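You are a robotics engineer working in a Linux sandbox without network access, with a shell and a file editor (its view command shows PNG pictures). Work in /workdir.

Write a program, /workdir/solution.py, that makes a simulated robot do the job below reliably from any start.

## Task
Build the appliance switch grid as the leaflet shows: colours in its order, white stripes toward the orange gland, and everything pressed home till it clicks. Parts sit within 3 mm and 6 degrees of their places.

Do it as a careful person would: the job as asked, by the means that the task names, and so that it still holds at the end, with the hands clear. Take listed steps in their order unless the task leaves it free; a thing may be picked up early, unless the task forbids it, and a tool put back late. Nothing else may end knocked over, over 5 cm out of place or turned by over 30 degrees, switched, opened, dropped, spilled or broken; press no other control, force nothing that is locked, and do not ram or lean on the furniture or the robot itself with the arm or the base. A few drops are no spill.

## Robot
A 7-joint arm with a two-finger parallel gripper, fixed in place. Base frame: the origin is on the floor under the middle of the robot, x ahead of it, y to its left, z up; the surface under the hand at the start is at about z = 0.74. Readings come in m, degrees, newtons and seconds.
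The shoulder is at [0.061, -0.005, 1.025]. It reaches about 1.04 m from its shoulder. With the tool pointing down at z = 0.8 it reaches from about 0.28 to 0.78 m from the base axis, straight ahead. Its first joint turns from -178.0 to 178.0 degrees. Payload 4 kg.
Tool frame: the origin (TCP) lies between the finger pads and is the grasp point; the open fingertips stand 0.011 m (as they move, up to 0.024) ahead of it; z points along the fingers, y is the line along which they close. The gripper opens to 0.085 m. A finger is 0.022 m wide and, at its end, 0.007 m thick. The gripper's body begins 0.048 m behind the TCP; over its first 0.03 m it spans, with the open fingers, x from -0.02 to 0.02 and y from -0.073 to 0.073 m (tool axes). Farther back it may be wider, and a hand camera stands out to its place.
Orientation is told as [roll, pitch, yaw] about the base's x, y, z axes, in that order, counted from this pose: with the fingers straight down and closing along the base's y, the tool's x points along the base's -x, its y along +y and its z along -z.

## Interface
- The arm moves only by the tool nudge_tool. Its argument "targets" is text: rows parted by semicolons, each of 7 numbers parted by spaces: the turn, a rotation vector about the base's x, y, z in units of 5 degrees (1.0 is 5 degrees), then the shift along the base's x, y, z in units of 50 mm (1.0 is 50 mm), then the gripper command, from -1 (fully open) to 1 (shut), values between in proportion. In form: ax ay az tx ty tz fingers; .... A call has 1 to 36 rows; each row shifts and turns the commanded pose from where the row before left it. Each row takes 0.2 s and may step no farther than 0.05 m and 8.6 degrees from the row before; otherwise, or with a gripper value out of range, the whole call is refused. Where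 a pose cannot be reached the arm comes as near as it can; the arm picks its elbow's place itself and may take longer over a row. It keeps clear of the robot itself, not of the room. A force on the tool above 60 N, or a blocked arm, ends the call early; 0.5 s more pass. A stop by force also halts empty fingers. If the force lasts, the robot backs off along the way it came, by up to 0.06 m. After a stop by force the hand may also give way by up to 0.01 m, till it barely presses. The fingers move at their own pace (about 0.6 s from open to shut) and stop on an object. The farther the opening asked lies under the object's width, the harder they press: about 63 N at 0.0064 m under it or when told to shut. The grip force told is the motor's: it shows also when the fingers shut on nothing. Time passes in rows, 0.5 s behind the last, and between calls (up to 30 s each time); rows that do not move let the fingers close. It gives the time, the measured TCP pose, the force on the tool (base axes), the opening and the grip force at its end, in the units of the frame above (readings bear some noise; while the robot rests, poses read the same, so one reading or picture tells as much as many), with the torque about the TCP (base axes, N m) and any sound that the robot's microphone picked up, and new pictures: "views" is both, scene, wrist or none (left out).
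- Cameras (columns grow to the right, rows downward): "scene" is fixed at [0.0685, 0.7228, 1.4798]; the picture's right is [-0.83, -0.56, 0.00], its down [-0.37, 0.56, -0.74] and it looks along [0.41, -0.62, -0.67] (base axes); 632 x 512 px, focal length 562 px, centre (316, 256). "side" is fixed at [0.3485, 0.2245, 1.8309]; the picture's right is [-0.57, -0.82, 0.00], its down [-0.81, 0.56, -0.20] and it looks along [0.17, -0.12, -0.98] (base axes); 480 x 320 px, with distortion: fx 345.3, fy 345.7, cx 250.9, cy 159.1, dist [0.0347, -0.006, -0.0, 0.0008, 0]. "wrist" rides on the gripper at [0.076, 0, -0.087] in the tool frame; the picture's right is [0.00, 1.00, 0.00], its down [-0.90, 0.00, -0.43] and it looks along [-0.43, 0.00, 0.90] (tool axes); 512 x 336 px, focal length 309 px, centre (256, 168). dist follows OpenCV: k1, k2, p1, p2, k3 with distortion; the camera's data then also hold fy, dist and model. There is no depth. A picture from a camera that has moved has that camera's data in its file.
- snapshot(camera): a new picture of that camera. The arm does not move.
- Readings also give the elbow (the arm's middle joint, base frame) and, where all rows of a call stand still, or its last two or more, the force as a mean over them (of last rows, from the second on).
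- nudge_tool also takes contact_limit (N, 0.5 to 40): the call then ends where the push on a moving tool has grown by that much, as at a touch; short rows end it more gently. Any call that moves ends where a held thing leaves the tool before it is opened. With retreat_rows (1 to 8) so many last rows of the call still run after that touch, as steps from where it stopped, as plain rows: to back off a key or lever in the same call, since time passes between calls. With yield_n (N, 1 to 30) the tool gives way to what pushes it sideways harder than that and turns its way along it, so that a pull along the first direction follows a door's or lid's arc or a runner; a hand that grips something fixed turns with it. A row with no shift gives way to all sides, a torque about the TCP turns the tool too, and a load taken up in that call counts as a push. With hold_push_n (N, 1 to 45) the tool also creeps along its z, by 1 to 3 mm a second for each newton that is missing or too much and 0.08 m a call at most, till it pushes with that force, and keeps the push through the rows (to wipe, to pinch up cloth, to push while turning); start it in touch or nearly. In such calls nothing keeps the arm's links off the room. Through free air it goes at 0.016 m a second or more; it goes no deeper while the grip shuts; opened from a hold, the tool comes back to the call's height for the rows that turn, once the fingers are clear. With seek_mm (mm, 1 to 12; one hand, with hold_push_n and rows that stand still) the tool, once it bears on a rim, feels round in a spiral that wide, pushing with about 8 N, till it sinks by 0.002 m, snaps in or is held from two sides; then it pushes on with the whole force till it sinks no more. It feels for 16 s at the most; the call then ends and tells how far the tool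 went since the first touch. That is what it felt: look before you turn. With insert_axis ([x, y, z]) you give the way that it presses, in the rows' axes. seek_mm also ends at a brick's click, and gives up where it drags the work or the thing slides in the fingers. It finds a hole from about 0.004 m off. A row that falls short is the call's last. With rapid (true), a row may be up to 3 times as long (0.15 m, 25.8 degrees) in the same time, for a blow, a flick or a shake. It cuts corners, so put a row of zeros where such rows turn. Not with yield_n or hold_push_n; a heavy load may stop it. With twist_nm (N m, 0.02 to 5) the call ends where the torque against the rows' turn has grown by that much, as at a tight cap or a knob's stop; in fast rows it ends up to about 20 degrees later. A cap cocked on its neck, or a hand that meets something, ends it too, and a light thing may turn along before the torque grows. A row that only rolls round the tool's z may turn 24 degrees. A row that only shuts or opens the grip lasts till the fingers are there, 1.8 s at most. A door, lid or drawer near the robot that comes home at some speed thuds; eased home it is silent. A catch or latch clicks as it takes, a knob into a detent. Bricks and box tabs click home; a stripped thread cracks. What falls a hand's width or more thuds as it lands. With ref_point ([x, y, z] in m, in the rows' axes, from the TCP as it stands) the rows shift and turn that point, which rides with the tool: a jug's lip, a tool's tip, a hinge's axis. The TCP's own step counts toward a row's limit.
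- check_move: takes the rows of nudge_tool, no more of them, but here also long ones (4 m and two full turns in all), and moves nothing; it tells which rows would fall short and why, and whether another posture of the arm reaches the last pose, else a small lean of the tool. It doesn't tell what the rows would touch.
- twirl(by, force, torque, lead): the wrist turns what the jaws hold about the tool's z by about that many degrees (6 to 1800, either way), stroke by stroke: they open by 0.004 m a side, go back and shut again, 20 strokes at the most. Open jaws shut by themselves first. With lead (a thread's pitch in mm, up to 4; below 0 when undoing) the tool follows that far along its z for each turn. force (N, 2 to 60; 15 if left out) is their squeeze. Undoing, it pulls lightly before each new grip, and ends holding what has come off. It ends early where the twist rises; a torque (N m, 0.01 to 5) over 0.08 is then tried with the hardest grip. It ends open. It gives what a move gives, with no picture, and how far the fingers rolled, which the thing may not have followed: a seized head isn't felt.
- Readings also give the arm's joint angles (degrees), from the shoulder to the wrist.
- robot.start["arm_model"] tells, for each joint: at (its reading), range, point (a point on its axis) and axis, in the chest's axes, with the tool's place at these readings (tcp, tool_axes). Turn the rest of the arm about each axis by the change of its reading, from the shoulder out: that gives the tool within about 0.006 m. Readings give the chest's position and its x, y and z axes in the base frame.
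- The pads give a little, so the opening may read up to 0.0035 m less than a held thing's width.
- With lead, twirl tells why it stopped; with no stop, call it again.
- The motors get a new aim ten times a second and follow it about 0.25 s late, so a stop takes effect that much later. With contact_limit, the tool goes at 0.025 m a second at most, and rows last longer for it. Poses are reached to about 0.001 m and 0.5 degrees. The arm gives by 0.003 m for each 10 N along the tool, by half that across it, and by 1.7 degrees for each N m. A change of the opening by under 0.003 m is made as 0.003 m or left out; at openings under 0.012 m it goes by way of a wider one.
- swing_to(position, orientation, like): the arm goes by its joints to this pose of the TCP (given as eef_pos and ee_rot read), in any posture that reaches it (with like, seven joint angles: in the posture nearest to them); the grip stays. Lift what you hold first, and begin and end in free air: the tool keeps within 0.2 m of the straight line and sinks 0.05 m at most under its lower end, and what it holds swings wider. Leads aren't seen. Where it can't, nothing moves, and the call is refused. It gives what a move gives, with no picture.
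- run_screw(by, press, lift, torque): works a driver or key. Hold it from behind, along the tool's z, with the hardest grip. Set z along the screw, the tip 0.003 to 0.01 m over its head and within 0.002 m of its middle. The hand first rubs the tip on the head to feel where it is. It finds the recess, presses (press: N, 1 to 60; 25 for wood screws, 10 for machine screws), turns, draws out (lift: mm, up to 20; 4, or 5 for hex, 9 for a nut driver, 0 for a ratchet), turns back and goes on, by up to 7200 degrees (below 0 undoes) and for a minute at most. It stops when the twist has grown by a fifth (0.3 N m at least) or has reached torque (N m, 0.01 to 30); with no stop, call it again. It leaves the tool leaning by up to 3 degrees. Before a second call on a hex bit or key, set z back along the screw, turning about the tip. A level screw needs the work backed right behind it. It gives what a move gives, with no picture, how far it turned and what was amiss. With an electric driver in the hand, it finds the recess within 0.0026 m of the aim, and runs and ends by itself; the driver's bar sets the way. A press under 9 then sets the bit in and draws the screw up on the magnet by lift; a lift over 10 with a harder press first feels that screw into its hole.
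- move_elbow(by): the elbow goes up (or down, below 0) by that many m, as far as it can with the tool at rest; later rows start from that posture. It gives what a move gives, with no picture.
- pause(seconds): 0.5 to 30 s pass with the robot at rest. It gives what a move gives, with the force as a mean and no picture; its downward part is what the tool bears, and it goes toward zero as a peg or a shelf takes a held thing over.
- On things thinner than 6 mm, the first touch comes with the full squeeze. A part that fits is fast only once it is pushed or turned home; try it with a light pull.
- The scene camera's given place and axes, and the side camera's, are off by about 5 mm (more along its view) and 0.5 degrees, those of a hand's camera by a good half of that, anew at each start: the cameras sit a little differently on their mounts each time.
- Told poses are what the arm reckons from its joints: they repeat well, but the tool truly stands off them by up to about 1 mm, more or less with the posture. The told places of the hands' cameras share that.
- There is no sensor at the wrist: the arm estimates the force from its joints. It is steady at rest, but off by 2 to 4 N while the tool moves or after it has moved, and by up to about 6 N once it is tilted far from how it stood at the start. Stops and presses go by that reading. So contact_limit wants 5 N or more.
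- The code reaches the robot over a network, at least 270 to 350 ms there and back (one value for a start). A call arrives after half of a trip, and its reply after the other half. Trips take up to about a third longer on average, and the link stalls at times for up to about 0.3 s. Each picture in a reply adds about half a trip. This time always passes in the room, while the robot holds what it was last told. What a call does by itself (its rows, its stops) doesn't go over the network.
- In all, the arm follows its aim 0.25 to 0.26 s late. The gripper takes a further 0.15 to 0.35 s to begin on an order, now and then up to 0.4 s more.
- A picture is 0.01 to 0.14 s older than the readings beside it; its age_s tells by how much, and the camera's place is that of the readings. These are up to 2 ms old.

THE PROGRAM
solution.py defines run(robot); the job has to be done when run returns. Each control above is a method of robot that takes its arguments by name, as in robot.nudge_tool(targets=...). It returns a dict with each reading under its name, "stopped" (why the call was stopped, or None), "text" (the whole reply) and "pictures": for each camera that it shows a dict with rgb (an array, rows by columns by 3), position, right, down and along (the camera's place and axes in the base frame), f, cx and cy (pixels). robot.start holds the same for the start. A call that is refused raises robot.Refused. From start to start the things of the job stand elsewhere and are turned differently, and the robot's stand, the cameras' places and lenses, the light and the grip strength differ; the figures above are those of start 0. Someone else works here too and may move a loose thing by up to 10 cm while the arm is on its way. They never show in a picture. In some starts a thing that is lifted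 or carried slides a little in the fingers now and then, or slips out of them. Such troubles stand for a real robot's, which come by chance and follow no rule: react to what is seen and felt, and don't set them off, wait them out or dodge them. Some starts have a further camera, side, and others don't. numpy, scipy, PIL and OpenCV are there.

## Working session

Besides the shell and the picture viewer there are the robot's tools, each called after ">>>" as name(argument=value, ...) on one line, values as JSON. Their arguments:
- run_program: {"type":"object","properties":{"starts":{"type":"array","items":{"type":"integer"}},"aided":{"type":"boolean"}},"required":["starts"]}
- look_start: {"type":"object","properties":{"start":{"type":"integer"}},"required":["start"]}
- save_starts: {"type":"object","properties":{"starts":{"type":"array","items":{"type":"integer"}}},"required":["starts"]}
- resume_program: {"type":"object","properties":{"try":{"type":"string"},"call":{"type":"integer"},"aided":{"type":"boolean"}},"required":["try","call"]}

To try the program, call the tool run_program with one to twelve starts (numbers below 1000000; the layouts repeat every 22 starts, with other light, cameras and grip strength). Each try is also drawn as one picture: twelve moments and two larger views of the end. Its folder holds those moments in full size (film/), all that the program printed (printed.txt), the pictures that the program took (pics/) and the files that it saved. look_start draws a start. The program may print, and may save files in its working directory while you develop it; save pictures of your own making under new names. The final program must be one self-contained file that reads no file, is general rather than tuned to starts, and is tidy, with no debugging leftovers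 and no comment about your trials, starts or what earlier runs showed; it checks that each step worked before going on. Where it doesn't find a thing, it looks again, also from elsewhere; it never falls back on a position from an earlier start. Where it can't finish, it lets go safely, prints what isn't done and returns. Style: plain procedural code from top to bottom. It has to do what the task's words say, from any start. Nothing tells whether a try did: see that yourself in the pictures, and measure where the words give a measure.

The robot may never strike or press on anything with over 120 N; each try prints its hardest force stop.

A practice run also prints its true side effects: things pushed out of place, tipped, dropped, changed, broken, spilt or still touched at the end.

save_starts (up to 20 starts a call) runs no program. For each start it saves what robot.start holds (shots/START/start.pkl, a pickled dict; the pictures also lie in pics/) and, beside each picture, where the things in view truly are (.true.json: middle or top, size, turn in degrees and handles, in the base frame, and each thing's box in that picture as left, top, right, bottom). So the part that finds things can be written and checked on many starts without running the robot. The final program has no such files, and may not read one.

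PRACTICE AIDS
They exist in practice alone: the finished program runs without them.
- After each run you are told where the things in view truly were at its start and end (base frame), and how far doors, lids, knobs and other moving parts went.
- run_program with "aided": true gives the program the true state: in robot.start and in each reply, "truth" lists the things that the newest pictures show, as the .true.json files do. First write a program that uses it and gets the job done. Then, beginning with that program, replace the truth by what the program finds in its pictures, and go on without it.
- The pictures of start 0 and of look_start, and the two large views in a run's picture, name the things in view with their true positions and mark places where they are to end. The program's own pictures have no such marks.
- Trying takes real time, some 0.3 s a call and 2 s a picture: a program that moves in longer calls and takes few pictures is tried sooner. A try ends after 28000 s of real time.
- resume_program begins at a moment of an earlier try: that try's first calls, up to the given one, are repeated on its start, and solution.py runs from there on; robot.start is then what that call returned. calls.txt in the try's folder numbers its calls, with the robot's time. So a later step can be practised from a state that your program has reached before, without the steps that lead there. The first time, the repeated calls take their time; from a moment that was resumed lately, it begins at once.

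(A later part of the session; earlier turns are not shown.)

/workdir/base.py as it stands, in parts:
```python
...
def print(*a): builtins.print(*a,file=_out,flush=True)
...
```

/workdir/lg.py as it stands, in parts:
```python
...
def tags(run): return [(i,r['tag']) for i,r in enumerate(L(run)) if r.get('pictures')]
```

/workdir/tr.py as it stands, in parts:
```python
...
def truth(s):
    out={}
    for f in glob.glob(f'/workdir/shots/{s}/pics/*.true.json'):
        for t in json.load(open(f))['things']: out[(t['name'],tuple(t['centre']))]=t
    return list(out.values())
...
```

```bash
cd /workdir && cat src/p4.py src/x1.py src/dev.py dv.py lg.py tr.py
```

```text
# ---------------------------------------------------------------- looking around

def camera_pose(target, distance, bearing, slant):
    """The hand's pose from which the camera looks at the target, slanting toward the bearing."""
    R = turn(Z, bearing + 180) @ turn(Y, slant + angle(S.mount[:3, 2], Z)) @ TOOL_DOWN
    return pose(R, target - R @ (S.mount[:3, 3] + distance * S.mount[:3, 2]))


def can_look_from(H, target, ignored=None):
    room, height = hand_room(H, FULL_OPENING, others())
    eye = apply(H, S.mount[:3, 3])
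    return (spare_reach(H) > 4 and room > 0.02 and height > 0.045
            and not hidden_by(others(ignored), eye, target[None])[0])


def viewpoints(target, distance, ignored=None, slants=(-10, 10, -25, 25, 35)):
    outward = heading(target - S.shoulder)
    for farther in (0, 0.06):
        for side in (0, 40, -40, 80, -80):
            for slant in slants:
                H = camera_pose(target, distance + farther, outward + side, slant)
                if can_look_from(H, target, ignored):
                    yield H
                    break


def view_from(H):
    """Take a picture from this pose of the empty hand; None if it cannot get there."""
    if not travel(H):
        return None
    if opening() < FULL_OPENING - 0.003:
        set_opening(FULL_OPENING)
    raise_elbow()
    return take_view()


def view_of(target, distance, ignored=None, skip=0, **options):
    """A picture of the target, from the best place or, with skip, from another one."""
    places = list(itertools.islice(viewpoints(target, distance, ignored, **options), skip + 2))
    for H in places[skip:] + places[:skip]:
        view = view_from(H)
        if view is not None:
            return view
    raise Stuck("there is no place to look from")


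def sweep(height, shift=0):
    """Pictures of the bench, in two arcs around the robot."""
    near = [(0.47, bearing, -5) for bearing in (-30, 5, 40)]
    far = [(0.76, bearing, 12) for bearing in (52, 34, 16, -2, -20, -38)]
    for radius, bearing, slant in near + far:
        target = S.shoulder * (1, 1, 0) + radius * turn(Z, bearing + shift) @ X + S.bench * Z
        H = camera_pose(target, height, bearing + shift, slant)
        view = view_from(H) if hand_room(H, FULL_OPENING, others())[0] > 0.02 else None
        if view is not None:
            yield view


def fixture(kind, colour, T):
    S.things.append(SimpleNamespace(kind=kind, colour=colour, T=T, fixed=True))
    return S.things[-1]


def locate(kind, colour, views):
    """Find a thing that stays where it is; look again from other places if the views lack it."""
    for shift in (9, -9, None):
        found = [thing for view in views for thing in spot(view, kind, colour, S.things)]
        if found:
            best = max(found, key=lambda thing: thing.merit + 0.3 * thing.shown)
            return fixture(kind, colour, fit(S.shapes[kind], best.T, views, S.things, reaches=(6, 4, 3))[0])
        if shift is not None:
            views = list(sweep(0.5, shift))
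    raise Stuck(f"the {kind} is not to be seen")


def turn_to_gland(box, views):
    """Of the box's four likely headings, take the one that puts the gland on the orange."""
    gland = S.shapes["box"].solids[2]
    headings = [box.T @ pose(turn(Z, yaw)) for yaw in range(0, 360, 90)]
    orange = [sum((colours(view)["orange"] * silhouette(view, [gland], T)).sum() for view in views) for T in headings]
    if max(orange) < 30 or sorted(orange)[-2] > 0.5 * max(orange):
        raise Stuck("the box's gland is not to be seen")
    box.T = headings[int(np.argmax(orange))]


def calibrate(box, views):
    """Fit the box, the bench's height and the camera's seat on the hand to views from several sides."""
    shape, so_far = S.shapes["box"], np.zeros(12 + 3 * len(views))
    spread = [5, 5, 0.7, 0, 0, 3] + [3, 3, 3, 0.4, 0.4, 0.4] + [0.3] * 3 * len(views)
    for reach in (10, 8, 6, 4, 3, 2, 1.5, 1.5):
        pivot, found = box.T[:3, 3], []
        for k, view in enumerate(views):
            points, along = outline(view, shape, box.T, others(box))
            offset, weight, slope = match_edges(view, points, along, reach)
            arm_error = np.zeros((len(points), 3 * len(views)))
            arm_error[:, 3 * k:3 * k + 3] = slope * MM
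            camera = -motion_rows(slope, points - view.T[:3, 3], view.T[:3, :3])
            found.append((np.c_[motion_rows(slope, points - pivot), camera, arm_error], offset, weight))
        rows, offset, weight = (np.concatenate(column) for column in zip(*found))
        step = robust_step(rows, offset, weight, reach, spread, so_far)
        so_far[:12] += step[:12]
        box.T = moved(box.T, step[:3] * MM, step[3:6])
        S.camera_fix = S.camera_fix @ pose(turn(step[9:12]), step[6:9] * MM)
        for view in views:
            place_view(view)
    S.bench = box.T[2, 3]
    return np.average(np.abs(offset - rows @ step) < 0.7, weights=weight)


def calibrate_fingers():
    """Find where the middle between the fingers stands off the told pose."""
    set_opening(0.03)
    view = take_view()
    view.fingers[:] = 0
    pads = make_shape(finger_pads(view.gap), 1)
    H, _ = fit(pads, view.hand, [view], spread=(0.15, 1, 0.15, 0, 0, 0), axes=view.hand[:3, :3])
    change = inv(view.hand) @ H
    S.hand_offset, S.aim = S.hand_offset @ change, S.aim @ change


def study_box(box, far_views):
    target = apply(box.T, 0.035 * Z)
    outward, views = heading(target - S.shoulder), []
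    for side, slant, distance in ((0, -5, 0.33), (0, 25, 0.24), (0, -35, 0.24), (70, -25, 0.22), (70, 15, 0.26),
                                  (130, -25, 0.26), (-70, -25, 0.22), (-70, 15, 0.26), (-130, -25, 0.26)):
        H = camera_pose(target, distance, outward + side, slant)
        view = view_from(H) if can_look_from(H, target, box) else None
        if view is not None:
            views.append(view)
    turn_to_gland(box, views + far_views)
    if len(views) < 4 or calibrate(box, views) < 0.5:
        raise Stuck("the box could not be measured")
    return views


def colour_order(view, leaflet):
    """The switches' colours in the leaflet's plan view, left to right with the gland on top."""
    grid = np.mgrid[0:0.21:MM, 0.005:0.1:MM, 0:1][..., 0].transpose(1, 2, 0)
    pixels, places = project(view, apply(leaflet.T, grid)), {}
    for colour in SWITCH_COLOURS:
        mask = (sample(colours(view)[colour], pixels) > 0.5).astype("u1")
        mask = cv2.morphologyEx(mask, cv2.MORPH_CLOSE, np.ones((2, 2)))
        count, _, stats, centres = cv2.connectedComponentsWithStats(cv2.erode(mask, np.ones((2, 2))))
        places[colour] = [centres[k][::-1] for k in range(1, count) if stats[k, cv2.CC_STAT_AREA] > 3]
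    warm = sample(np.maximum(colours(view)["orange"], colours(view)["red"]), pixels) > 0.5
    for row in itertools.product(*places.values()):
        row = np.array(row)
        gaps = np.diff(np.sort(row[:, 0]))
        if np.ptp(row[:, 1]) < 3 and 5 < gaps.min() and np.ptp(gaps) < 3:
            off = np.argwhere(warm) - row.mean(0)
            gland = off[(np.abs(off[:, 0]) < gaps.mean()) & (np.abs(off[:, 1]) > gaps.mean()), 1]
            if len(gland) > 5:
                return [SWITCH_COLOURS[k] for k in np.argsort(row[:, 0] * np.sign(np.median(gland)))]
    return None


def read_leaflet(leaflet):
    for skip in range(4):
        view = view_of(apply(leaflet.T, (0.1, 0.05, 0.002)), 0.26, skip=skip, slants=(25, 15, 35, 5))
        take_in(view)
        order = colour_order(view, leaflet)
        if order:
            return order
    raise Stuck("the leaflet's colour order could not be read")


def read_rack(rack):
    """Find the fuses that stand in the rack, and tell their colours by how red they are."""
    shape = S.shapes["fuse"]
    for skip in range(4):
        view = view_of(apply(rack.T, 0.015 * Z), 0.19, rack, skip, slants=(35, -35, 25, -25))
        rack.T, _ = fit(S.shapes["rack"], rack.T, [view], others(rack))
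        take_in(view)
        fuses, redness = [], []
        for x in (-0.0675, -0.0225, 0.0225, 0.0675):
            T, support = fit(shape, rack.T @ pose(p=x * X), [view], others(), (0.3, 0.3, 0, 0, 0, 0), (2, 1.5))
            toward = (view.T[:3, 3] - T[:3, 3]) * (1, 1, 0)
            body = T[:3, 3] + 0.003 * toward / norm(toward) + np.linspace(0.012, 0.017, 6)[:, None] * Z
            if support > 0.4 and in_picture(view, body).all() and not hidden_by(others(), view.T[:3, 3], body).any():
                fuses.append(T)
                redness.append(tints(sample(view.rgb, project(view, body)[None])[0].mean(0))[0] - S.wood[0])
        names = ["black" if red < 0.1 else "brown" if red < 0.62 else "red" for red in redness]
        dbg("fuses", np.round(redness, 2), names)
        if sorted(names) == sorted(FUSE_FOR.values()):
            break
    for T, name in zip(fuses, names):
        fixture("fuse", name, T).racked = True


def survey():
    """Learn where everything is. Gives the box and the switches' colours in the leaflet's order."""
    views = list(sweep(0.46))
    bench = [tints(view.rgb)[:200].reshape(-1, 3) for view in views]
    S.wood = np.median(np.vstack(bench), axis=0)
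    box = locate("box", "mixed", views)
    leaflet = locate("leaflet", "white", views)
    close_views = study_box(box, views)
    for view in views:
        place_view(view)
    leaflet.T, _ = fit(S.shapes["leaflet"], leaflet.T, views, others(leaflet))
    rack = locate("rack", "brown", views)
    for view in views + close_views:
        take_in(view)
    for plate in [thing for thing in S.things if thing.kind == "plate" and thing.T[2, 3] > S.bench + 0.01]:
        fixture("stand", "brown", moved(plate.T, (S.bench - plate.T[2, 3]) * Z))
    order = read_leaflet(leaflet)
    calibrate_fingers()
    read_rack(rack)
    return box, order

FUSE_FOR = dict(green="brown", blue="brown", yellow="black", red="red")
def run(robot):
    S.robot, S.reply, S.hand_offset, S.hand_cache, S.things, S.load, S.bench, S.fingers = robot, robot.start, np.eye(4), {}, [], None, 0.74, -1.
    S.camera_fix = np.eye(4); S.bare = np.zeros(BENCH_GRID.shape[:2], bool)
    S.shapes = make_shapes(); read_arm(robot.start); take_aim()
    S.mount = inv(told_pose()) @ camera_place(robot.start['pictures']['wrist'])
    box, order = survey()
    dbg(order, S.camera_fix[:3,3]*1000, turn_between(np.eye(4), S.camera_fix), S.hand_offset[:3,3]*1000)
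    for t in S.things: dbg(t.kind, t.colour, middle(t), round(heading(t.T[:3,1])-90), round(angle(t.T[:3,2],Z)), round(getattr(t,'merit',0),2), round(getattr(t,'range',0),2))


# ======== development wrapper (not part of the final file)
import pickle as _pickle, time as _time, builtins as _b
_out = open('out.txt', 'w')
LOG = []
def dbg(*a): _b.print(f'[{len(LOG)-1}]', *a, file=_out, flush=True)
print = dbg
np.set_printoptions(precision=4, suppress=True, linewidth=220)
_known = ('clock','eef_pos','ee_rot','wrist_force','mean force','ft_torque','finger_gap','finger_force','joint angles','elbow','chest position','chest axes',"joints allow a turn about the tool's z of")
class _Spy:
    def __init__(self, robot):
        self.robot, self.start, self.Refused = robot, robot.start, robot.Refused
        LOG.append(dict(robot.start, tag='start')); self.calls = open('moves.txt', 'w'); self.spent = 0
    def __getattr__(self, name):
        def call(**kw):
            import sys
            f = sys._getframe(1); tag = []
            while f and f.f_code.co_name not in ('run', '_run'): tag.append(f.f_code.co_name); f = f.f_back
            t = _time.time(); r = getattr(self.robot, name)(**kw); self.spent += _time.time() - t
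            full = dict({k: v for k, v in LOG[-1].items() if k not in ('pictures', 'state')}, **r); full['tag'] = '<'.join(x for x in tag if x not in ('nudge', 'follow', '<genexpr>'))
            LOG.append(full)
            extra = [l[:150] for l in r.get('text', '').split('\n') if l.split(':')[0] not in _known]
            opts = {k: v for k, v in kw.items() if k != 'targets'}
            _b.print(len(LOG) - 1, full['tag'][:50], opts or '', full['clock'], full['eef_pos'], full['ee_rot'], 'F', full.get('mean force') if 'mean force' in r else full['wrist_force'], 'g', full['finger_gap'], full['finger_force'], 'q', [int(a) for a in full['joint angles']], extra or '', file=self.calls, flush=True)
            return r
        return call
_run = run
def run(robot):
    t = _time.time(); spy = _Spy(robot)
    try: _run(spy)
    finally:
        dbg('real time', round(_time.time() - t), 'in calls', round(spy.spent), 'pictures', sum(bool(r.get('pictures')) for r in LOG))
        _pickle.dump(LOG, open('log.pkl', 'wb'))
# offline helpers on top of the real sources
import sys,glob,time,pickle; sys.path.insert(0,'/workdir')
from lg import L,tile,show,tags
for f in sorted(glob.glob('/workdir/src/p[0-9].py')): exec(compile(open(f).read(),f,'exec'))
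np.set_printoptions(precision=4,suppress=True,linewidth=200)
def init(start):
    S.reply=start; S.hand_offset=np.eye(4); S.camera_fix=np.eye(4); S.hand_cache={}; S.things=[]; S.load=None; S.bench=.74
    if not hasattr(S,'shapes'): S.shapes=make_shapes()
    read_arm(start); S.mount=inv(told_pose())@camera_place(start['pictures']['wrist'])
def LV(log,i): return make_view(log[i]['pictures']['wrist'],log[i]['finger_gap'])
def draw(view,things,sc=2,crop=None,label=True,fing=False):
    im=cv2.resize(view.rgb.astype('u1'),None,fx=sc,fy=sc,interpolation=cv2.INTER_CUBIC); allp=[]
    if fing:
        cs,_=cv2.findContours(cv2.resize(view.fingers,None,fx=sc,fy=sc,interpolation=0),0,1); cv2.drawContours(im,cs,-1,(255,0,255),1)
    for t in things:
        P,_=outline(view,S.shapes[t.kind],t.T,[o for o in things if o is not t])
        if not len(P): continue
        uv=(project(view,P)+.5)*sc-.5; allp.append(uv)
        for p in uv: cv2.circle(im,tuple((p*16).round().astype(int).tolist()),8,(0,255,255),-1,cv2.LINE_AA,4)
        if label and hasattr(t,'merit'): cv2.putText(im,f'{t.kind[:2]}{t.merit:.2f}',tuple(uv.min(0).astype(int).tolist()),0,.4,(0,0,255),1)
    if crop and allp:
        p=allp[0]; lo=np.maximum(p.min(0)-crop*sc,0).astype(int); hi=(p.max(0)+crop*sc).astype(int); im=im[lo[1]:hi[1],lo[0]:hi[0]]
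    return im
def cmap(view):
    c=colours(view); im=np.zeros(view.rgb.shape,'f4')+(120,100,70)
    for n,col in dict(brown=(90,40,0),white=(255,255,255),black=(0,0,0),green=(0,200,0),blue=(0,0,255),red=(255,0,0),yellow=(255,255,0),orange=(255,128,0)).items():
        a=c[n][...,None]; im=im*(1-a)+a*np.array(col)
    return im.astype('u1')
import pickle,sys,numpy as np,cv2
def L(run):
    import glob
    return pickle.load(open(glob.glob(f'/workdir/runs/{int(run):03d}_*')[0]+'/log.pkl','rb'))
def show(run,idx,out='v/a.png',sc=1.5,cols=3,crop=None,rot=False,cam='wrist'):
    log=L(run) if not isinstance(run,list) else run; ims=[]
    for i in idx:
        im=log[i]['pictures'][cam]['rgb']
        if crop: im=im[crop[1]:crop[3],crop[0]:crop[2]]
        if rot: im=im[::-1,::-1]
        im=cv2.resize(np.ascontiguousarray(im),None,fx=sc,fy=sc,interpolation=cv2.INTER_CUBIC)
        cv2.putText(im,f"{i} {log[i]['tag']}",(4,16),0,0.55,(255,255,0),1); ims.append(im)
    tile(ims,out,cols)
def tile(ims,out,cols):
    H=max(i.shape[0] for i in ims);W=max(i.shape[1] for i in ims)
    ims=[np.pad(i,((0,H-i.shape[0]),(0,W-i.shape[1]),(0,0))) for i in ims]
    while len(ims)%cols: ims.append(np.zeros_like(ims[0]))
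    cv2.imwrite(out,np.vstack([np.hstack(ims[i:i+cols]) for i in range(0,len(ims),cols)])[:,:,::-1])
def tags(run): return [(i,r['tag']) for i,r in enumerate(L(run)) if r.get('pictures')]
import json,glob,pickle,numpy as np
def truth(s):
    out={}
    for f in glob.glob(f'/workdir/shots/{s}/pics/*.true.json'):
        for t in json.load(open(f))['things']: out[(t['name'],tuple(t['centre']))]=t
    return list(out.values())
def start(s): return pickle.load(open(f'/workdir/shots/{s}/start.pkl','rb'))
```

```bash
cd /workdir && ls runs runs/014_start1 && cat runs/014_start1/out.txt && python3 -c "
from tr import *
for t in truth(1): print(t)
" | cut -c1-330; cat e5.py e6.py; cat base.py
```

```text
runs:
002_start1
003_start0
004_start0
005_start0
006_start0
007_start0
008_start0
009_start1
010_start0
011_start0
012_start0
013_start0
014_start1

runs/014_start1:
calls.txt
film
film.png
log.pkl
moves.txt
out.txt
pics
printed.txt
solution.py
[42] fuses [0.39 1.33 0.4  0.1 ] ['brown', 'red', 'brown', 'black']
[42] ['green', 'blue', 'yellow', 'red'] [1.1506 0.3855 1.2025] [-0.1025 -0.2367  0.0134] [ 0.1697 -1.2367  0.074 ]
[42] box mixed [0.67   0.1486 0.7665] 0 0 0 0
[42] leaflet white [0.951  0.164  0.8726] -79 60 0 0
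[42] rack brown [ 0.7699 -0.1063  0.7439] 90 0 0 0
[42] switch green [ 0.5546 -0.2122  0.751 ] -175 85 1.67 0.45
[42] switch red [ 0.6561 -0.3093  0.751 ] -245 85 1.59 0.48
[42] holder white [0.7037 0.0061 0.7509] -92 85 1.46 0.38
[42] holder white [ 0.5609 -0.0618  0.7509] 0 85 1.43 0.49
[42] frame grey [0.6448 0.3161 0.7437] -190 0 1.64 0.54
[42] frame grey [0.4756 0.3918 0.7437] -211 0 1.68 0.46
[42] switch blue [0.4075 0.0066 0.751 ] -261 85 1.52 0.48
[42] holder white [0.491  0.0284 0.7509] -26 85 1.43 0.45
[42] cap black [0.7269 0.3876 0.7464] 9 0 1.45 0.46
[42] cap black [0.551  0.2626 0.7464] 0 0 1.41 0.47
[42] plate white [0.6553 0.5211 0.7715] 90 0 1.68 0.46
[42] cap black [0.8575 0.4721 0.7464] 1 0 1.37 0.59
[42] cap black [0.8483 0.5767 0.747 ] 10 90 1.39 0.58
[42] holder white [0.7862 0.0403 0.7509] 70 85 1.66 0.32
[42] cap black [0.6928 0.4483 0.747 ] -265 90 1.17 0.71
[42] switch yellow [0.5519 0.1233 0.751 ] -11 85 1.63 0.28
[42] stand brown [0.6553 0.5211 0.751 ] 90 0 0 0
[42] fuse brown [ 0.7696 -0.1737  0.7514] 90 0 0 0
[42] fuse red [ 0.7696 -0.1287  0.7514] 90 0 0 0
[42] fuse brown [ 0.7698 -0.0837  0.7514] 90 0 0 0
[42] fuse black [ 0.7699 -0.0387  0.7514] 90 0 0 0
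[42] real time 96 in calls 72 pictures 20
{'name': 'brown fuse', 'centre': [0.77, -0.083, 0.753], 'size': [0.006, 0.006, 0.025], 'yaw': -90.0, 'tilt': 0, 'foot_top_z': [0.74, 0.765]}
{'name': 'brown fuse', 'centre': [0.77, -0.173, 0.753], 'size': [0.006, 0.006, 0.025], 'yaw': -90.0, 'tilt': 0, 'foot_top_z': [0.74, 0.765]}
{'name': 'black fuse', 'centre': [0.77, -0.038, 0.753], 'size': [0.006, 0.006, 0.025], 'yaw': -90.0, 'tilt': 0, 'foot_top_z': [0.74, 0.765]}
{'name': 'red fuse', 'centre': [0.77, -0.128, 0.753], 'size': [0.006, 0.006, 0.025], 'yaw': -90.0, 'tilt': 0, 'foot_top_z': [0.74, 0.765]}
{'name': 'grid frame', 'centre': [0.476, 0.393, 0.745], 'size': [0.132, 0.054, 0.01], 'yaw': 149.0, 'tilt': 0, 'foot_top_z': [0.74, 0.75], 'box': [271, 360, 314, 443]}
{'name': 'grid frame', 'centre': [0.645, 0.317, 0.745], 'size': [0.132, 0.054, 0.01], 'yaw': -9.0, 'tilt': 0, 'foot_top_z': [0.74, 0.75], 'box': [241, 275, 303, 343]}
{'name': 'washer switch', 'centre': [0.556, -0.211, 0.752], 'size': [0.026, 0.05, 0.041], 'yaw': -175.0, 'tilt': 85, 'foot_top_z': [0.738, 0.767], 'box': [514, 198, 542, 224]}
{'name': 'fridge switch', 'centre': [0.408, 0.007, 0.752], 'size': [0.026, 0.05, 0.041], 'yaw': 99.0, 'tilt': 85, 'foot_top_z': [0.738, 0.767], 'box': [488, 293, 523, 325]}
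{'name': 'hood switch', 'centre': [0.551, 0.125, 0.752], 'size': [0.026, 0.05, 0.041], 'yaw': -11.0, 'tilt': 85, 'foot_top_z': [0.738, 0.767], 'box': [379, 273, 410, 300]}
{'name': 'hob switch', 'centre': [0.657, -0.308, 0.752], 'size': [0.026, 0.05, 0.041], 'yaw': 115.0, 'tilt': 85, 'foot_top_z': [0.738, 0.767], 'box': [506, 156, 534, 179]}
{'name': 'fuse holder', 'centre': [0.704, 0.008, 0.752], 'size': [0.026, 0.05, 0.038], 'yaw': -92.0, 'tilt': 85, 'foot_top_z': [0.738, 0.767], 'box': [377, 201, 403, 227]}
{'name': 'fuse holder', 'centre': [0.492, 0.03, 0.752], 'size': [0.026, 0.05, 0.038], 'yaw': -25.0, 'tilt': 85, 'foot_top_z': [0.738, 0.767], 'box': [444, 271, 477, 296]}
{'name': 'fuse holder', 'centre': [0.786, 0.042, 0.752], 'size': [0.026, 0.05, 0.038], 'yaw': 70.0, 'tilt': 85, 'foot_top_z': [0.738, 0.767], 'box': [336, 185, 360, 208]}
{'name': 'fuse holder', 'centre': [0.561, -0.06, 0.752], 'size': [0.026, 0.05, 0.038], 'yaw': -1.0, 'tilt': 85, 'foot_top_z': [0.738, 0.767], 'box': [453, 227, 482, 253]}
{'name': 'fuse cap', 'centre': [0.858, 0.473, 0.748], 'size': [0.017, 0.017, 0.016], 'yaw': -15.0, 'tilt': 0, 'foot_top_z': [0.74, 0.755], 'box': [125, 267, 136, 279]}
{'name': 'fuse cap', 'centre': [0.727, 0.389, 0.748], 'size': [0.017, 0.017, 0.016], 'yaw': -175.0, 'tilt': 0, 'foot_top_z': [0.74, 0.755], 'box': [204, 290, 215, 303]}
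def cap(f,dx,dy):
    R=E(0,0,270); g=.0166; z=.7407+.004+tip(g); p=hand([f[0],f[1],z],R)
    lift(.06); swing(p+[0,0,.12],R); grip(gapcmd(.03)); go(p+[0,0,.03],R,'wrist'); fine(p,R); grip(1,'wrist'); lift(.03); lift(.12,'wrist')
    p=hand(BOX+[dx,dy,.0815+.004+tip(g)+.004],R)
    go(p+[0,0,.02],R); fine(p,R); snap(); down(.019,6,views='wrist'); push(10,views='wrist'); push(20); push(30); push(45); grip(gapcmd(.03),'wrist'); lift(.04,'wrist'); lift(.08)
def plate(c):
    R=E(0,0,180); g=.0613; z=.7407+.041-.0045+tip(g); p=hand([c[0]+.03,c[1],z],R)
    swing(p+[0,0,.09],R); grip(gapcmd(.071),'wrist'); go(p+[0,0,.03],R,'wrist'); fine(p,R); snap(); grip(1,'wrist'); lift(.02,'wrist'); lift(.07,'wrist')
    p=hand(BOX+[.03,0,.068-.0045+tip(g)],R)
    go(p+[0,0,.05],R,'wrist'); fine(p+[0,0,.03],R); snap();fine(p+[0,0,.015],R); snap(); down(.016,6,views='wrist'); push(10); push(20); push(30); push(45,views='wrist'); grip(gapcmd(.071),'wrist'); lift(.04,'wrist'); lift(.08,'wrist')
def run(robot):
    begin(robot)
    try:
        cap([.4962,.222],-.0295,-.042)
        plate([.554,.4235])
    finally: end()
def run(robot):
    begin(robot)
    try:
        for c,yaw in (([.54,.0],270),([.68,.25],90)):
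            R=E(0,0,yaw); swing(c+[1.0],R); cmd=pos()
            def mv(d,n=1,still=0,**kw):
                nonlocal cmd
                d=np.array(d)*MM; cmd=cmd+d
                S.r=robot.nudge_tool(targets=';'.join([fmt([0]*3,d/n,S.grip)]*n+[fmt([0]*3,[0]*3,S.grip)]*still),**kw)
                print(d/MM,n,still,kw,((pos()-cmd)/MM).round(1),S.r['ee_rot'],S.r['wrist_force'],S.r['clock'],S.r['stopped'])
            mv([20,20,-20]); mv([-20,-20,0]); mv([0,0,-10])
            for k in range(6): mv([0,0,-3],contact_limit=8)
            for k in range(3): mv([.5,0,-3],contact_limit=8)
            for k in range(3): mv([0,-.5,-3],contact_limit=8)
            for k in range(3): mv([0,0,-10],4,contact_limit=8)
            mv([0,0,20])
            for k in range(5): mv([0,0,-3])
            for k in range(3): mv([0,0,-3],3,3)
            for k in range(3): mv([0,0,0],1,3)
            for k in range(3): mv([0,0,-1.2])
            for k in range(3): mv([0,0,-.5])
    finally: end()
import numpy as np
from scipy.spatial.transform import Rotation as Rot
R0=np.diag([-1.,1,-1])
def rotv(v): return Rot.from_rotvec(v).as_matrix()
def E(r,p,y): return Rot.from_euler('xyz',[r,p,y],degrees=True).as_matrix()@R0
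def rpy(R): return Rot.from_matrix(R@R0).as_euler('xyz',degrees=True)
def make_arm(start):
    m=start['arm_model']; A=np.array(start['chest axes']).T; c=np.array(start['chest position'])
    ax=np.array(m['axis'])@A.T; ax/=np.linalg.norm(ax,axis=1)[:,None]
    return dict(at=np.array(m['at']),range=np.array(m['range']),point=np.array(m['point'])@A.T+c,axis=ax,tcp=A@m['tcp']+c,R=Rot.from_matrix(A@np.array(m['tool_axes']).T).as_matrix())
def fk(a,q):
    R=np.eye(3);t=np.zeros(3);P=[];W=[]
    Rs=Rot.from_rotvec(a['axis']*np.radians(q-a['at'])[:,None]).as_matrix()
    for i in range(7):
        P.append(R@a['point'][i]+t);W.append(R@a['axis'][i])
        t=t+R@(a['point'][i]-Rs[i]@a['point'][i]);R=R@Rs[i]
    return R@a['tcp']+t,R@a['R'],np.array(P),np.array(W)
def ik(a,p,R,q,j3=0.):
    q=np.array(q,float); q[2]=j3; free=[0,1,3,4,5,6]
    for _ in range(60):
        t,Q,P,W=fk(a,q)
        e=np.r_[p-t,0.3*Rot.from_matrix(R@Q.T).as_rotvec()]
        if np.abs(e).max()<2e-4: break
        J=np.vstack([np.cross(W,t-P).T,0.3*W.T])[:,free]
        d=np.degrees(J.T@np.linalg.solve(J@J.T+1e-4*np.eye(6),e))
        q[free]+=d*min(1,25/np.abs(d).max())
    q=(q+180)%360-180
    return q,np.abs(e).max()
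import pickle,time,builtins
_out=open('out.txt','w')
def print(*a): builtins.print(*a,file=_out,flush=True)
from types import SimpleNamespace
S=SimpleNamespace(log=[],grip=-1.)
np.set_printoptions(precision=4,suppress=True,linewidth=200)
def pos(): return np.array(S.r['eef_pos'])
def rot(): return E(*S.r['ee_rot'])
def note(r,tag=''):
    S.r=r; S.log.append(dict(r,tag=tag))
    extra=[l for l in r['text'].split('\n') if l.split(':')[0] not in ('clock','eef_pos','ee_rot','wrist_force','mean force','ft_torque','finger_gap','finger_force','joint angles','elbow','chest position','chest axes',"joints allow a turn about the tool's z of")]
    print(len(S.log)-1,tag,r['clock'],r['eef_pos'],r['ee_rot'],'F',r.get('mean force',r['wrist_force']),'gap',r['finger_gap'],r['finger_force'],'q',r['joint angles'],r['stopped'] or '',extra or '')
    return r
def begin(robot):
    S.robot=robot; S.log=[]; S.arm=make_arm(robot.start); note(robot.start,'start')
def end(): pickle.dump(S.log,open('log.pkl','wb'))
def fmt(rv,d,g): return ' '.join('%.5f'%v for v in list(np.array(rv)/5)+list(np.array(d)/0.05)+[g])
def go(p,R=None,views='none',tag='',step=0.045,still=2,**kw):
    R=rot() if R is None else R
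    rv=Rot.from_matrix(R@rot().T).as_rotvec(degrees=True); d=np.array(p)-pos()
    n=int(max(1,np.ceil(np.linalg.norm(d)/step),np.ceil(np.linalg.norm(rv)/8)))
    return note(S.robot.nudge_tool(targets=';'.join([fmt(rv/n,d/n,S.grip)]*n+[fmt([0]*3,[0]*3,S.grip)]*still),views=views,**kw),tag)
def grip(g,views='none',tag='grip',n=1):
    S.grip=g
    return note(S.robot.nudge_tool(targets=';'.join([fmt([0]*3,[0]*3,S.grip)]*n),views=views),tag)
def gapcmd(w): return float(np.clip(1-2*w/0.085,-1,1))
def posture(p,R):
    best=None
    for j3 in (0,20,-20,40,-40,60,-60):
      for q0 in ([0,30,0,90,0,60,0],[0,30,0,90,60,60,120],[0,30,0,90,-60,60,-120]):
        q,e=ik(S.arm,np.array(p),R,q0,j3)
        m=np.minimum(q-S.arm['range'][:,0],S.arm['range'][:,1]-q).min()
        c=e*1e5+abs(j3)*0.2+max(0,15-m)*3+abs(q[4])*0.02
        if best is None or c<best[0]: best=c,q
    return best[1]
def swing(p,R,tag='swing'):
    q=posture(p,R)
    print('like',q.round(0))
    return note(S.robot.swing_to(position=[float(v) for v in p],orientation=[float(v) for v in rpy(R)],like=[float(v) for v in q]),tag)
def snap(cam='wrist',tag='snap'):
    r=S.robot.snapshot(camera=cam); return note(dict(S.r,pictures=r['pictures']),tag)
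CAM_P=np.array([0.0765,0,-0.0865]); CAM_A=np.array([-0.4305,0,0.9026])
def aim(target,dist,R):
    return np.array(target)-R@(CAM_P+dist*CAM_A)
def tool(az,tilt,yaw):
    "tool with yaw, leaned by tilt so that its z points toward azimuth az"
    a=np.radians(az); return rotv(np.radians(tilt)*np.array([np.sin(a),-np.cos(a),0]))@E(0,0,yaw)
```

View /workdir/start0/pics/000_scene.png

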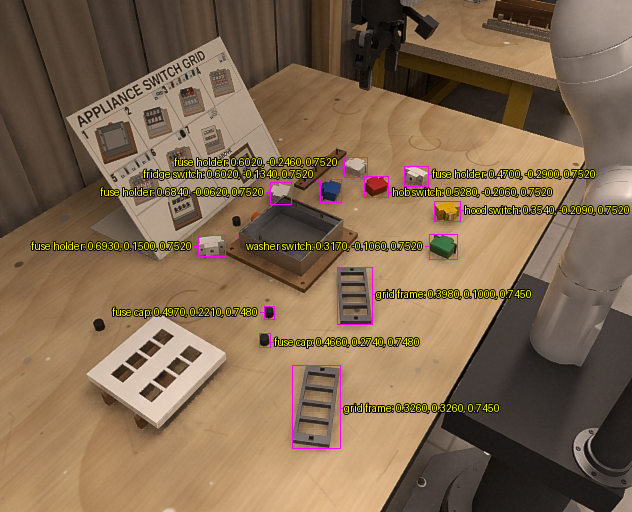

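```bash
cd /workdir && python3 -c "
from lg import *
for r in (8,10,11,12): print(r,tags(r))
"; cat runs/010_start0/out.txt | cut -c1-260
```

```text
8 [(0, 'start'), (3, ''), (5, 'grip'), (6, 'lift'), (10, 'snap'), (14, 'push 45'), (16, 'lift'), (20, ''), (22, 'grip'), (23, 'lift'), (26, 'snap'), (30, 'push 45'), (32, 'lift')]
10 [(3, ''), (6, 'grip'), (7, 'lift'), (8, ''), (11, 'grip'), (12, ''), (15, ''), (17, 'grip'), (18, 'lift'), (23, 'snap'), (27, 'push 45'), (29, 'lift')]
11 [(3, ''), (6, 'grip'), (8, 'lift'), (11, 'snap'), (12, 'down'), (13, 'push 10'), (16, 'grip'), (17, 'lift'), (25, 'lift'), (26, 'grip')]
12 [(0, 'start'), (4, ''), (6, 'grip'), (8, 'lift'), (13, 'snap'), (14, 'down'), (15, 'push 10'), (19, 'grip'), (20, 'lift'), (23, 'grip'), (24, ''), (26, 'snap'), (27, 'grip'), (28, 'lift'), (29, 'lift'), (30, ''), (34, 'snap'), (36, 'snap'), (37, 'down'), (41, 'push 45'), (42, 'grip'), (43, 'lift'), (44, 'lift')]
0 start 71.0 [0.5396, 0.0518, 0.8918] [-0.1, -0.1, 179.8] F [-0.47, 0.46, 0.34] gap 0.0724 0.1 q [10.5, 32.2, 6.9, 92.7, -4.5, 55.4, -2.3]  
like [-44.  70. -20.  28. -11. 103. -58.]
1 swing 74.9 [0.6006, -0.2755, 0.8887] [0.1, -35.0, 88.9] F [1.3, 0.7, 1.0] gap 0.0724 0.1 q [-43.8, 69.4, -17.7, 28.0, -12.4, 103.6, -57.5]  
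2 grip 76.4 [0.6008, -0.2754, 0.889] [0.1, -35.0, 88.9] F [1.33, 0.88, 0.61] gap 0.0405 0.2 q [-43.8, 69.4, -17.7, 28.0, -12.4, 103.6, -57.5]  
3  78.2 [0.6008, -0.2956, 0.7972] [0.2, -35.0, 88.5] F [0.21, 0.53, 0.31] gap 0.0405 0.0 q [-44.5, 77.6, -16.2, 25.9, -11.7, 98.8, -53.2]  
4  80.0 [0.6014, -0.2763, 0.7692] [-0.4, -35.2, 89.3] F [1.4, 1.24, -0.91] gap 0.0405 0.0 q [-44.4, 76.8, -16.5, 33.6, -11.9, 91.9, -51.6]  
5 fine 81.4 [0.6008, -0.2755, 0.7684] [0.1, -34.9, 88.5] F [0.86, 0.67, 0.16] gap 0.0405 0.0 q [-44.3, 76.4, -16.2, 34.4, -11.8, 91.3, -52.2]  
6 grip 82.8 [0.6008, -0.2756, 0.7685] [0.1, -34.9, 88.5] F [1.01, 0.58, 0.4] gap 0.026 62.4 q [-44.3, 76.4, -16.2, 34.4, -11.8, 91.3, -52.2]  
7 lift 84.8 [0.601, -0.2756, 0.8394] [0.1, -34.9, 88.5] F [0.21, 1.18, -0.47] gap 0.026 62.7 q [-44.1, 71.4, -16.4, 32.6, -12.8, 97.4, -55.0]  
8  88.3 [0.6024, -0.2368, 0.8612] [0.3, 50.0, 89.1] F [-0.76, -0.56, -0.33] gap 0.026 62.8 q [14.8, 53.5, 26.5, 85.3, 38.6, 50.9, -116.0]  
9  90.2 [0.601, -0.2368, 0.7949] [-0.3, 50.3, 88.6] F [-0.51, -0.23, -0.65] gap 0.026 63.2 q [15.7, 60.9, 27.8, 85.9, 38.5, 45.2, -121.9]  
10 down 91.6 [0.6011, -0.2371, 0.7922] [-0.3, 50.3, 88.6] F [-1.3, 0.2, 1.2] gap 0.026 62.7 q [15.7, 61.2, 27.9, 85.9, 38.4, 45.0, -122.0] stopped in row 2: the force on the tool changed by as much as was asked; the commanded pose now lies on the row's line, a
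11 grip 93.0 [0.6011, -0.2372, 0.7922] [-0.3, 50.3, 88.6] F [-1.37, 0.11, 1.15] gap 0.0401 0.1 q [15.7, 61.2, 27.9, 85.9, 38.4, 45.0, -122.0]  
12  94.6 [0.6023, -0.207, 0.8178] [0.1, 49.9, 88.9] F [-1.12, 0.03, -0.49] gap 0.0401 0.0 q [18.1, 58.2, 26.9, 85.4, 36.8, 49.5, -120.3]  
13 lift 96.5 [0.6017, -0.2066, 0.878] [0.1, 49.8, 89.0] F [-1.53, -0.71, -0.39] gap 0.0401 0.1 q [18.3, 51.9, 27.2, 85.0, 36.4, 54.1, -115.3]  
14  99.1 [0.6019, -0.2498, 0.8928] [0.2, 0.2, 88.7] F [-0.61, 1.02, -0.58] gap 0.0401 0.1 q [-25.3, 46.3, -1.2, 64.9, 1.2, 68.9, -67.2]  
15  100.7 [0.6016, -0.2499, 0.822] [0.0, 0.0, 88.7] F [-0.45, 0.26, -0.52] gap 0.0401 0.1 q [-26.2, 50.8, -2.6, 69.8, 2.3, 59.4, -67.9]  
16  102.3 [0.6011, -0.2497, 0.7925] [0.0, 0.0, 88.7] F [-0.3, 2.01, -0.36] gap 0.0401 0.0 q [-26.1, 53.0, -2.3, 71.1, 2.2, 55.8, -67.8]  
17 grip 103.8 [0.6011, -0.2497, 0.7925] [-0.1, 0.0, 88.7] F [-0.41, 2.65, 0.31] gap 0.026 62.8 q [-26.1, 53.0, -2.3, 71.1, 2.2, 55.9, -67.8]  
18 lift 105.8 [0.6013, -0.2505, 0.9131] [-0.1, 0.0, 88.7] F [-0.09, 1.28, 0.53] gap 0.026 62.4 q [-25.8, 45.1, -1.7, 63.3, 1.2, 71.5, -67.1]  
19  109.7 [0.6008, -0.2501, 0.9127] [0.2, -0.1, 179.9] F [-0.34, 1.53, 0.77] gap 0.026 62.5 q [-35.1, 47.2, -22.6, 62.9, 17.4, 73.0, 14.0]  
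20  113.3 [0.5389, 0.0093, 0.8838] [-0.3, -0.2, -90.0] F [0.29, 1.26, -0.05] gap 0.026 63.2 q [-26.9, 41.5, -46.8, 92.5, 33.6, 61.2, 60.4]  
21  114.8 [0.5385, 0.0084, 0.8517] [0.1, 0.1, -89.6] F [0.46, 0.7, -0.92] gap 0.026 62.7 q [-26.3, 43.8, -45.0, 95.1, 35.9, 56.3, 59.1]  
22 fine 116.2 [0.5381, 0.0094, 0.8517] [0.1, 0.1, -90.1] F [-0.26, 1.03, -0.85] gap 0.026 62.9 q [-26.2, 43.7, -44.8, 95.2, 35.8, 56.2, 58.6]  
23 snap 116.2 [0.5381, 0.0094, 0.8517] [0.1, 0.1, -90.1] F [-0.26, 1.03, -0.85] gap 0.026 62.9 q [-26.2, 43.7, -44.8, 95.2, 35.8, 56.2, 58.6]  
24 down 118.5 [0.5392, 0.009, 0.8472] [0.1, 0.0, -90.1] F [0.0, -0.1, 2.2] gap 0.026 63.1 q [-25.8, 44.1, -44.4, 95.3, 36.1, 55.7, 58.4] stopped in row 4: the force on the tool changed by as much as was asked; the commanded pose now lies on the row's line, as 
25 push 15 121.0 [0.5393, 0.0088, 0.847] [0.1, 0.0, -90.0] F [-1.88, -1.66, 13.62] gap 0.026 62.8 q [-25.8, 44.2, -44.3, 95.2, 36.1, 55.7, 58.5]  
26 push 30 123.4 [0.5398, 0.0082, 0.8246] [0.4, -0.4, -90.2] F [-3.12, -2.31, 18.54] gap 0.026 62.4 q [-24.6, 45.7, -42.3, 96.6, 38.0, 52.6, 56.7]  ['heard: snap']
27 push 45 125.8 [0.5399, 0.008, 0.8235] [0.6, -0.4, -90.1] F [-8.97, -3.75, 42.08] gap 0.026 62.9 q [-24.5, 45.8, -42.2, 96.7, 38.1, 52.2, 56.7]  
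28 grip 128.3 [0.5399, 0.008, 0.8235] [0.5, -0.4, -90.2] F [0.88, 1.47, 1.33] gap 0.0359 0.1 q [-24.5, 45.7, -42.1, 96.8, 38.0, 52.2, 56.8]  
29 lift 129.8 [0.5389, 0.0094, 0.8418] [0.2, 0.0, -90.2] F [-0.54, 0.82, 0.38] gap 0.0359 0.1 q [-25.3, 44.3, -43.5, 95.7, 36.1, 54.7, 58.3]  
30 lift 131.6 [0.5387, 0.0096, 0.9218] [0.2, 0.0, -90.2] F [-0.06, 1.52, 1.49] gap 0.0359 0.0 q [-27.5, 38.1, -47.5, 89.9, 30.1, 65.2, 63.2]  
```

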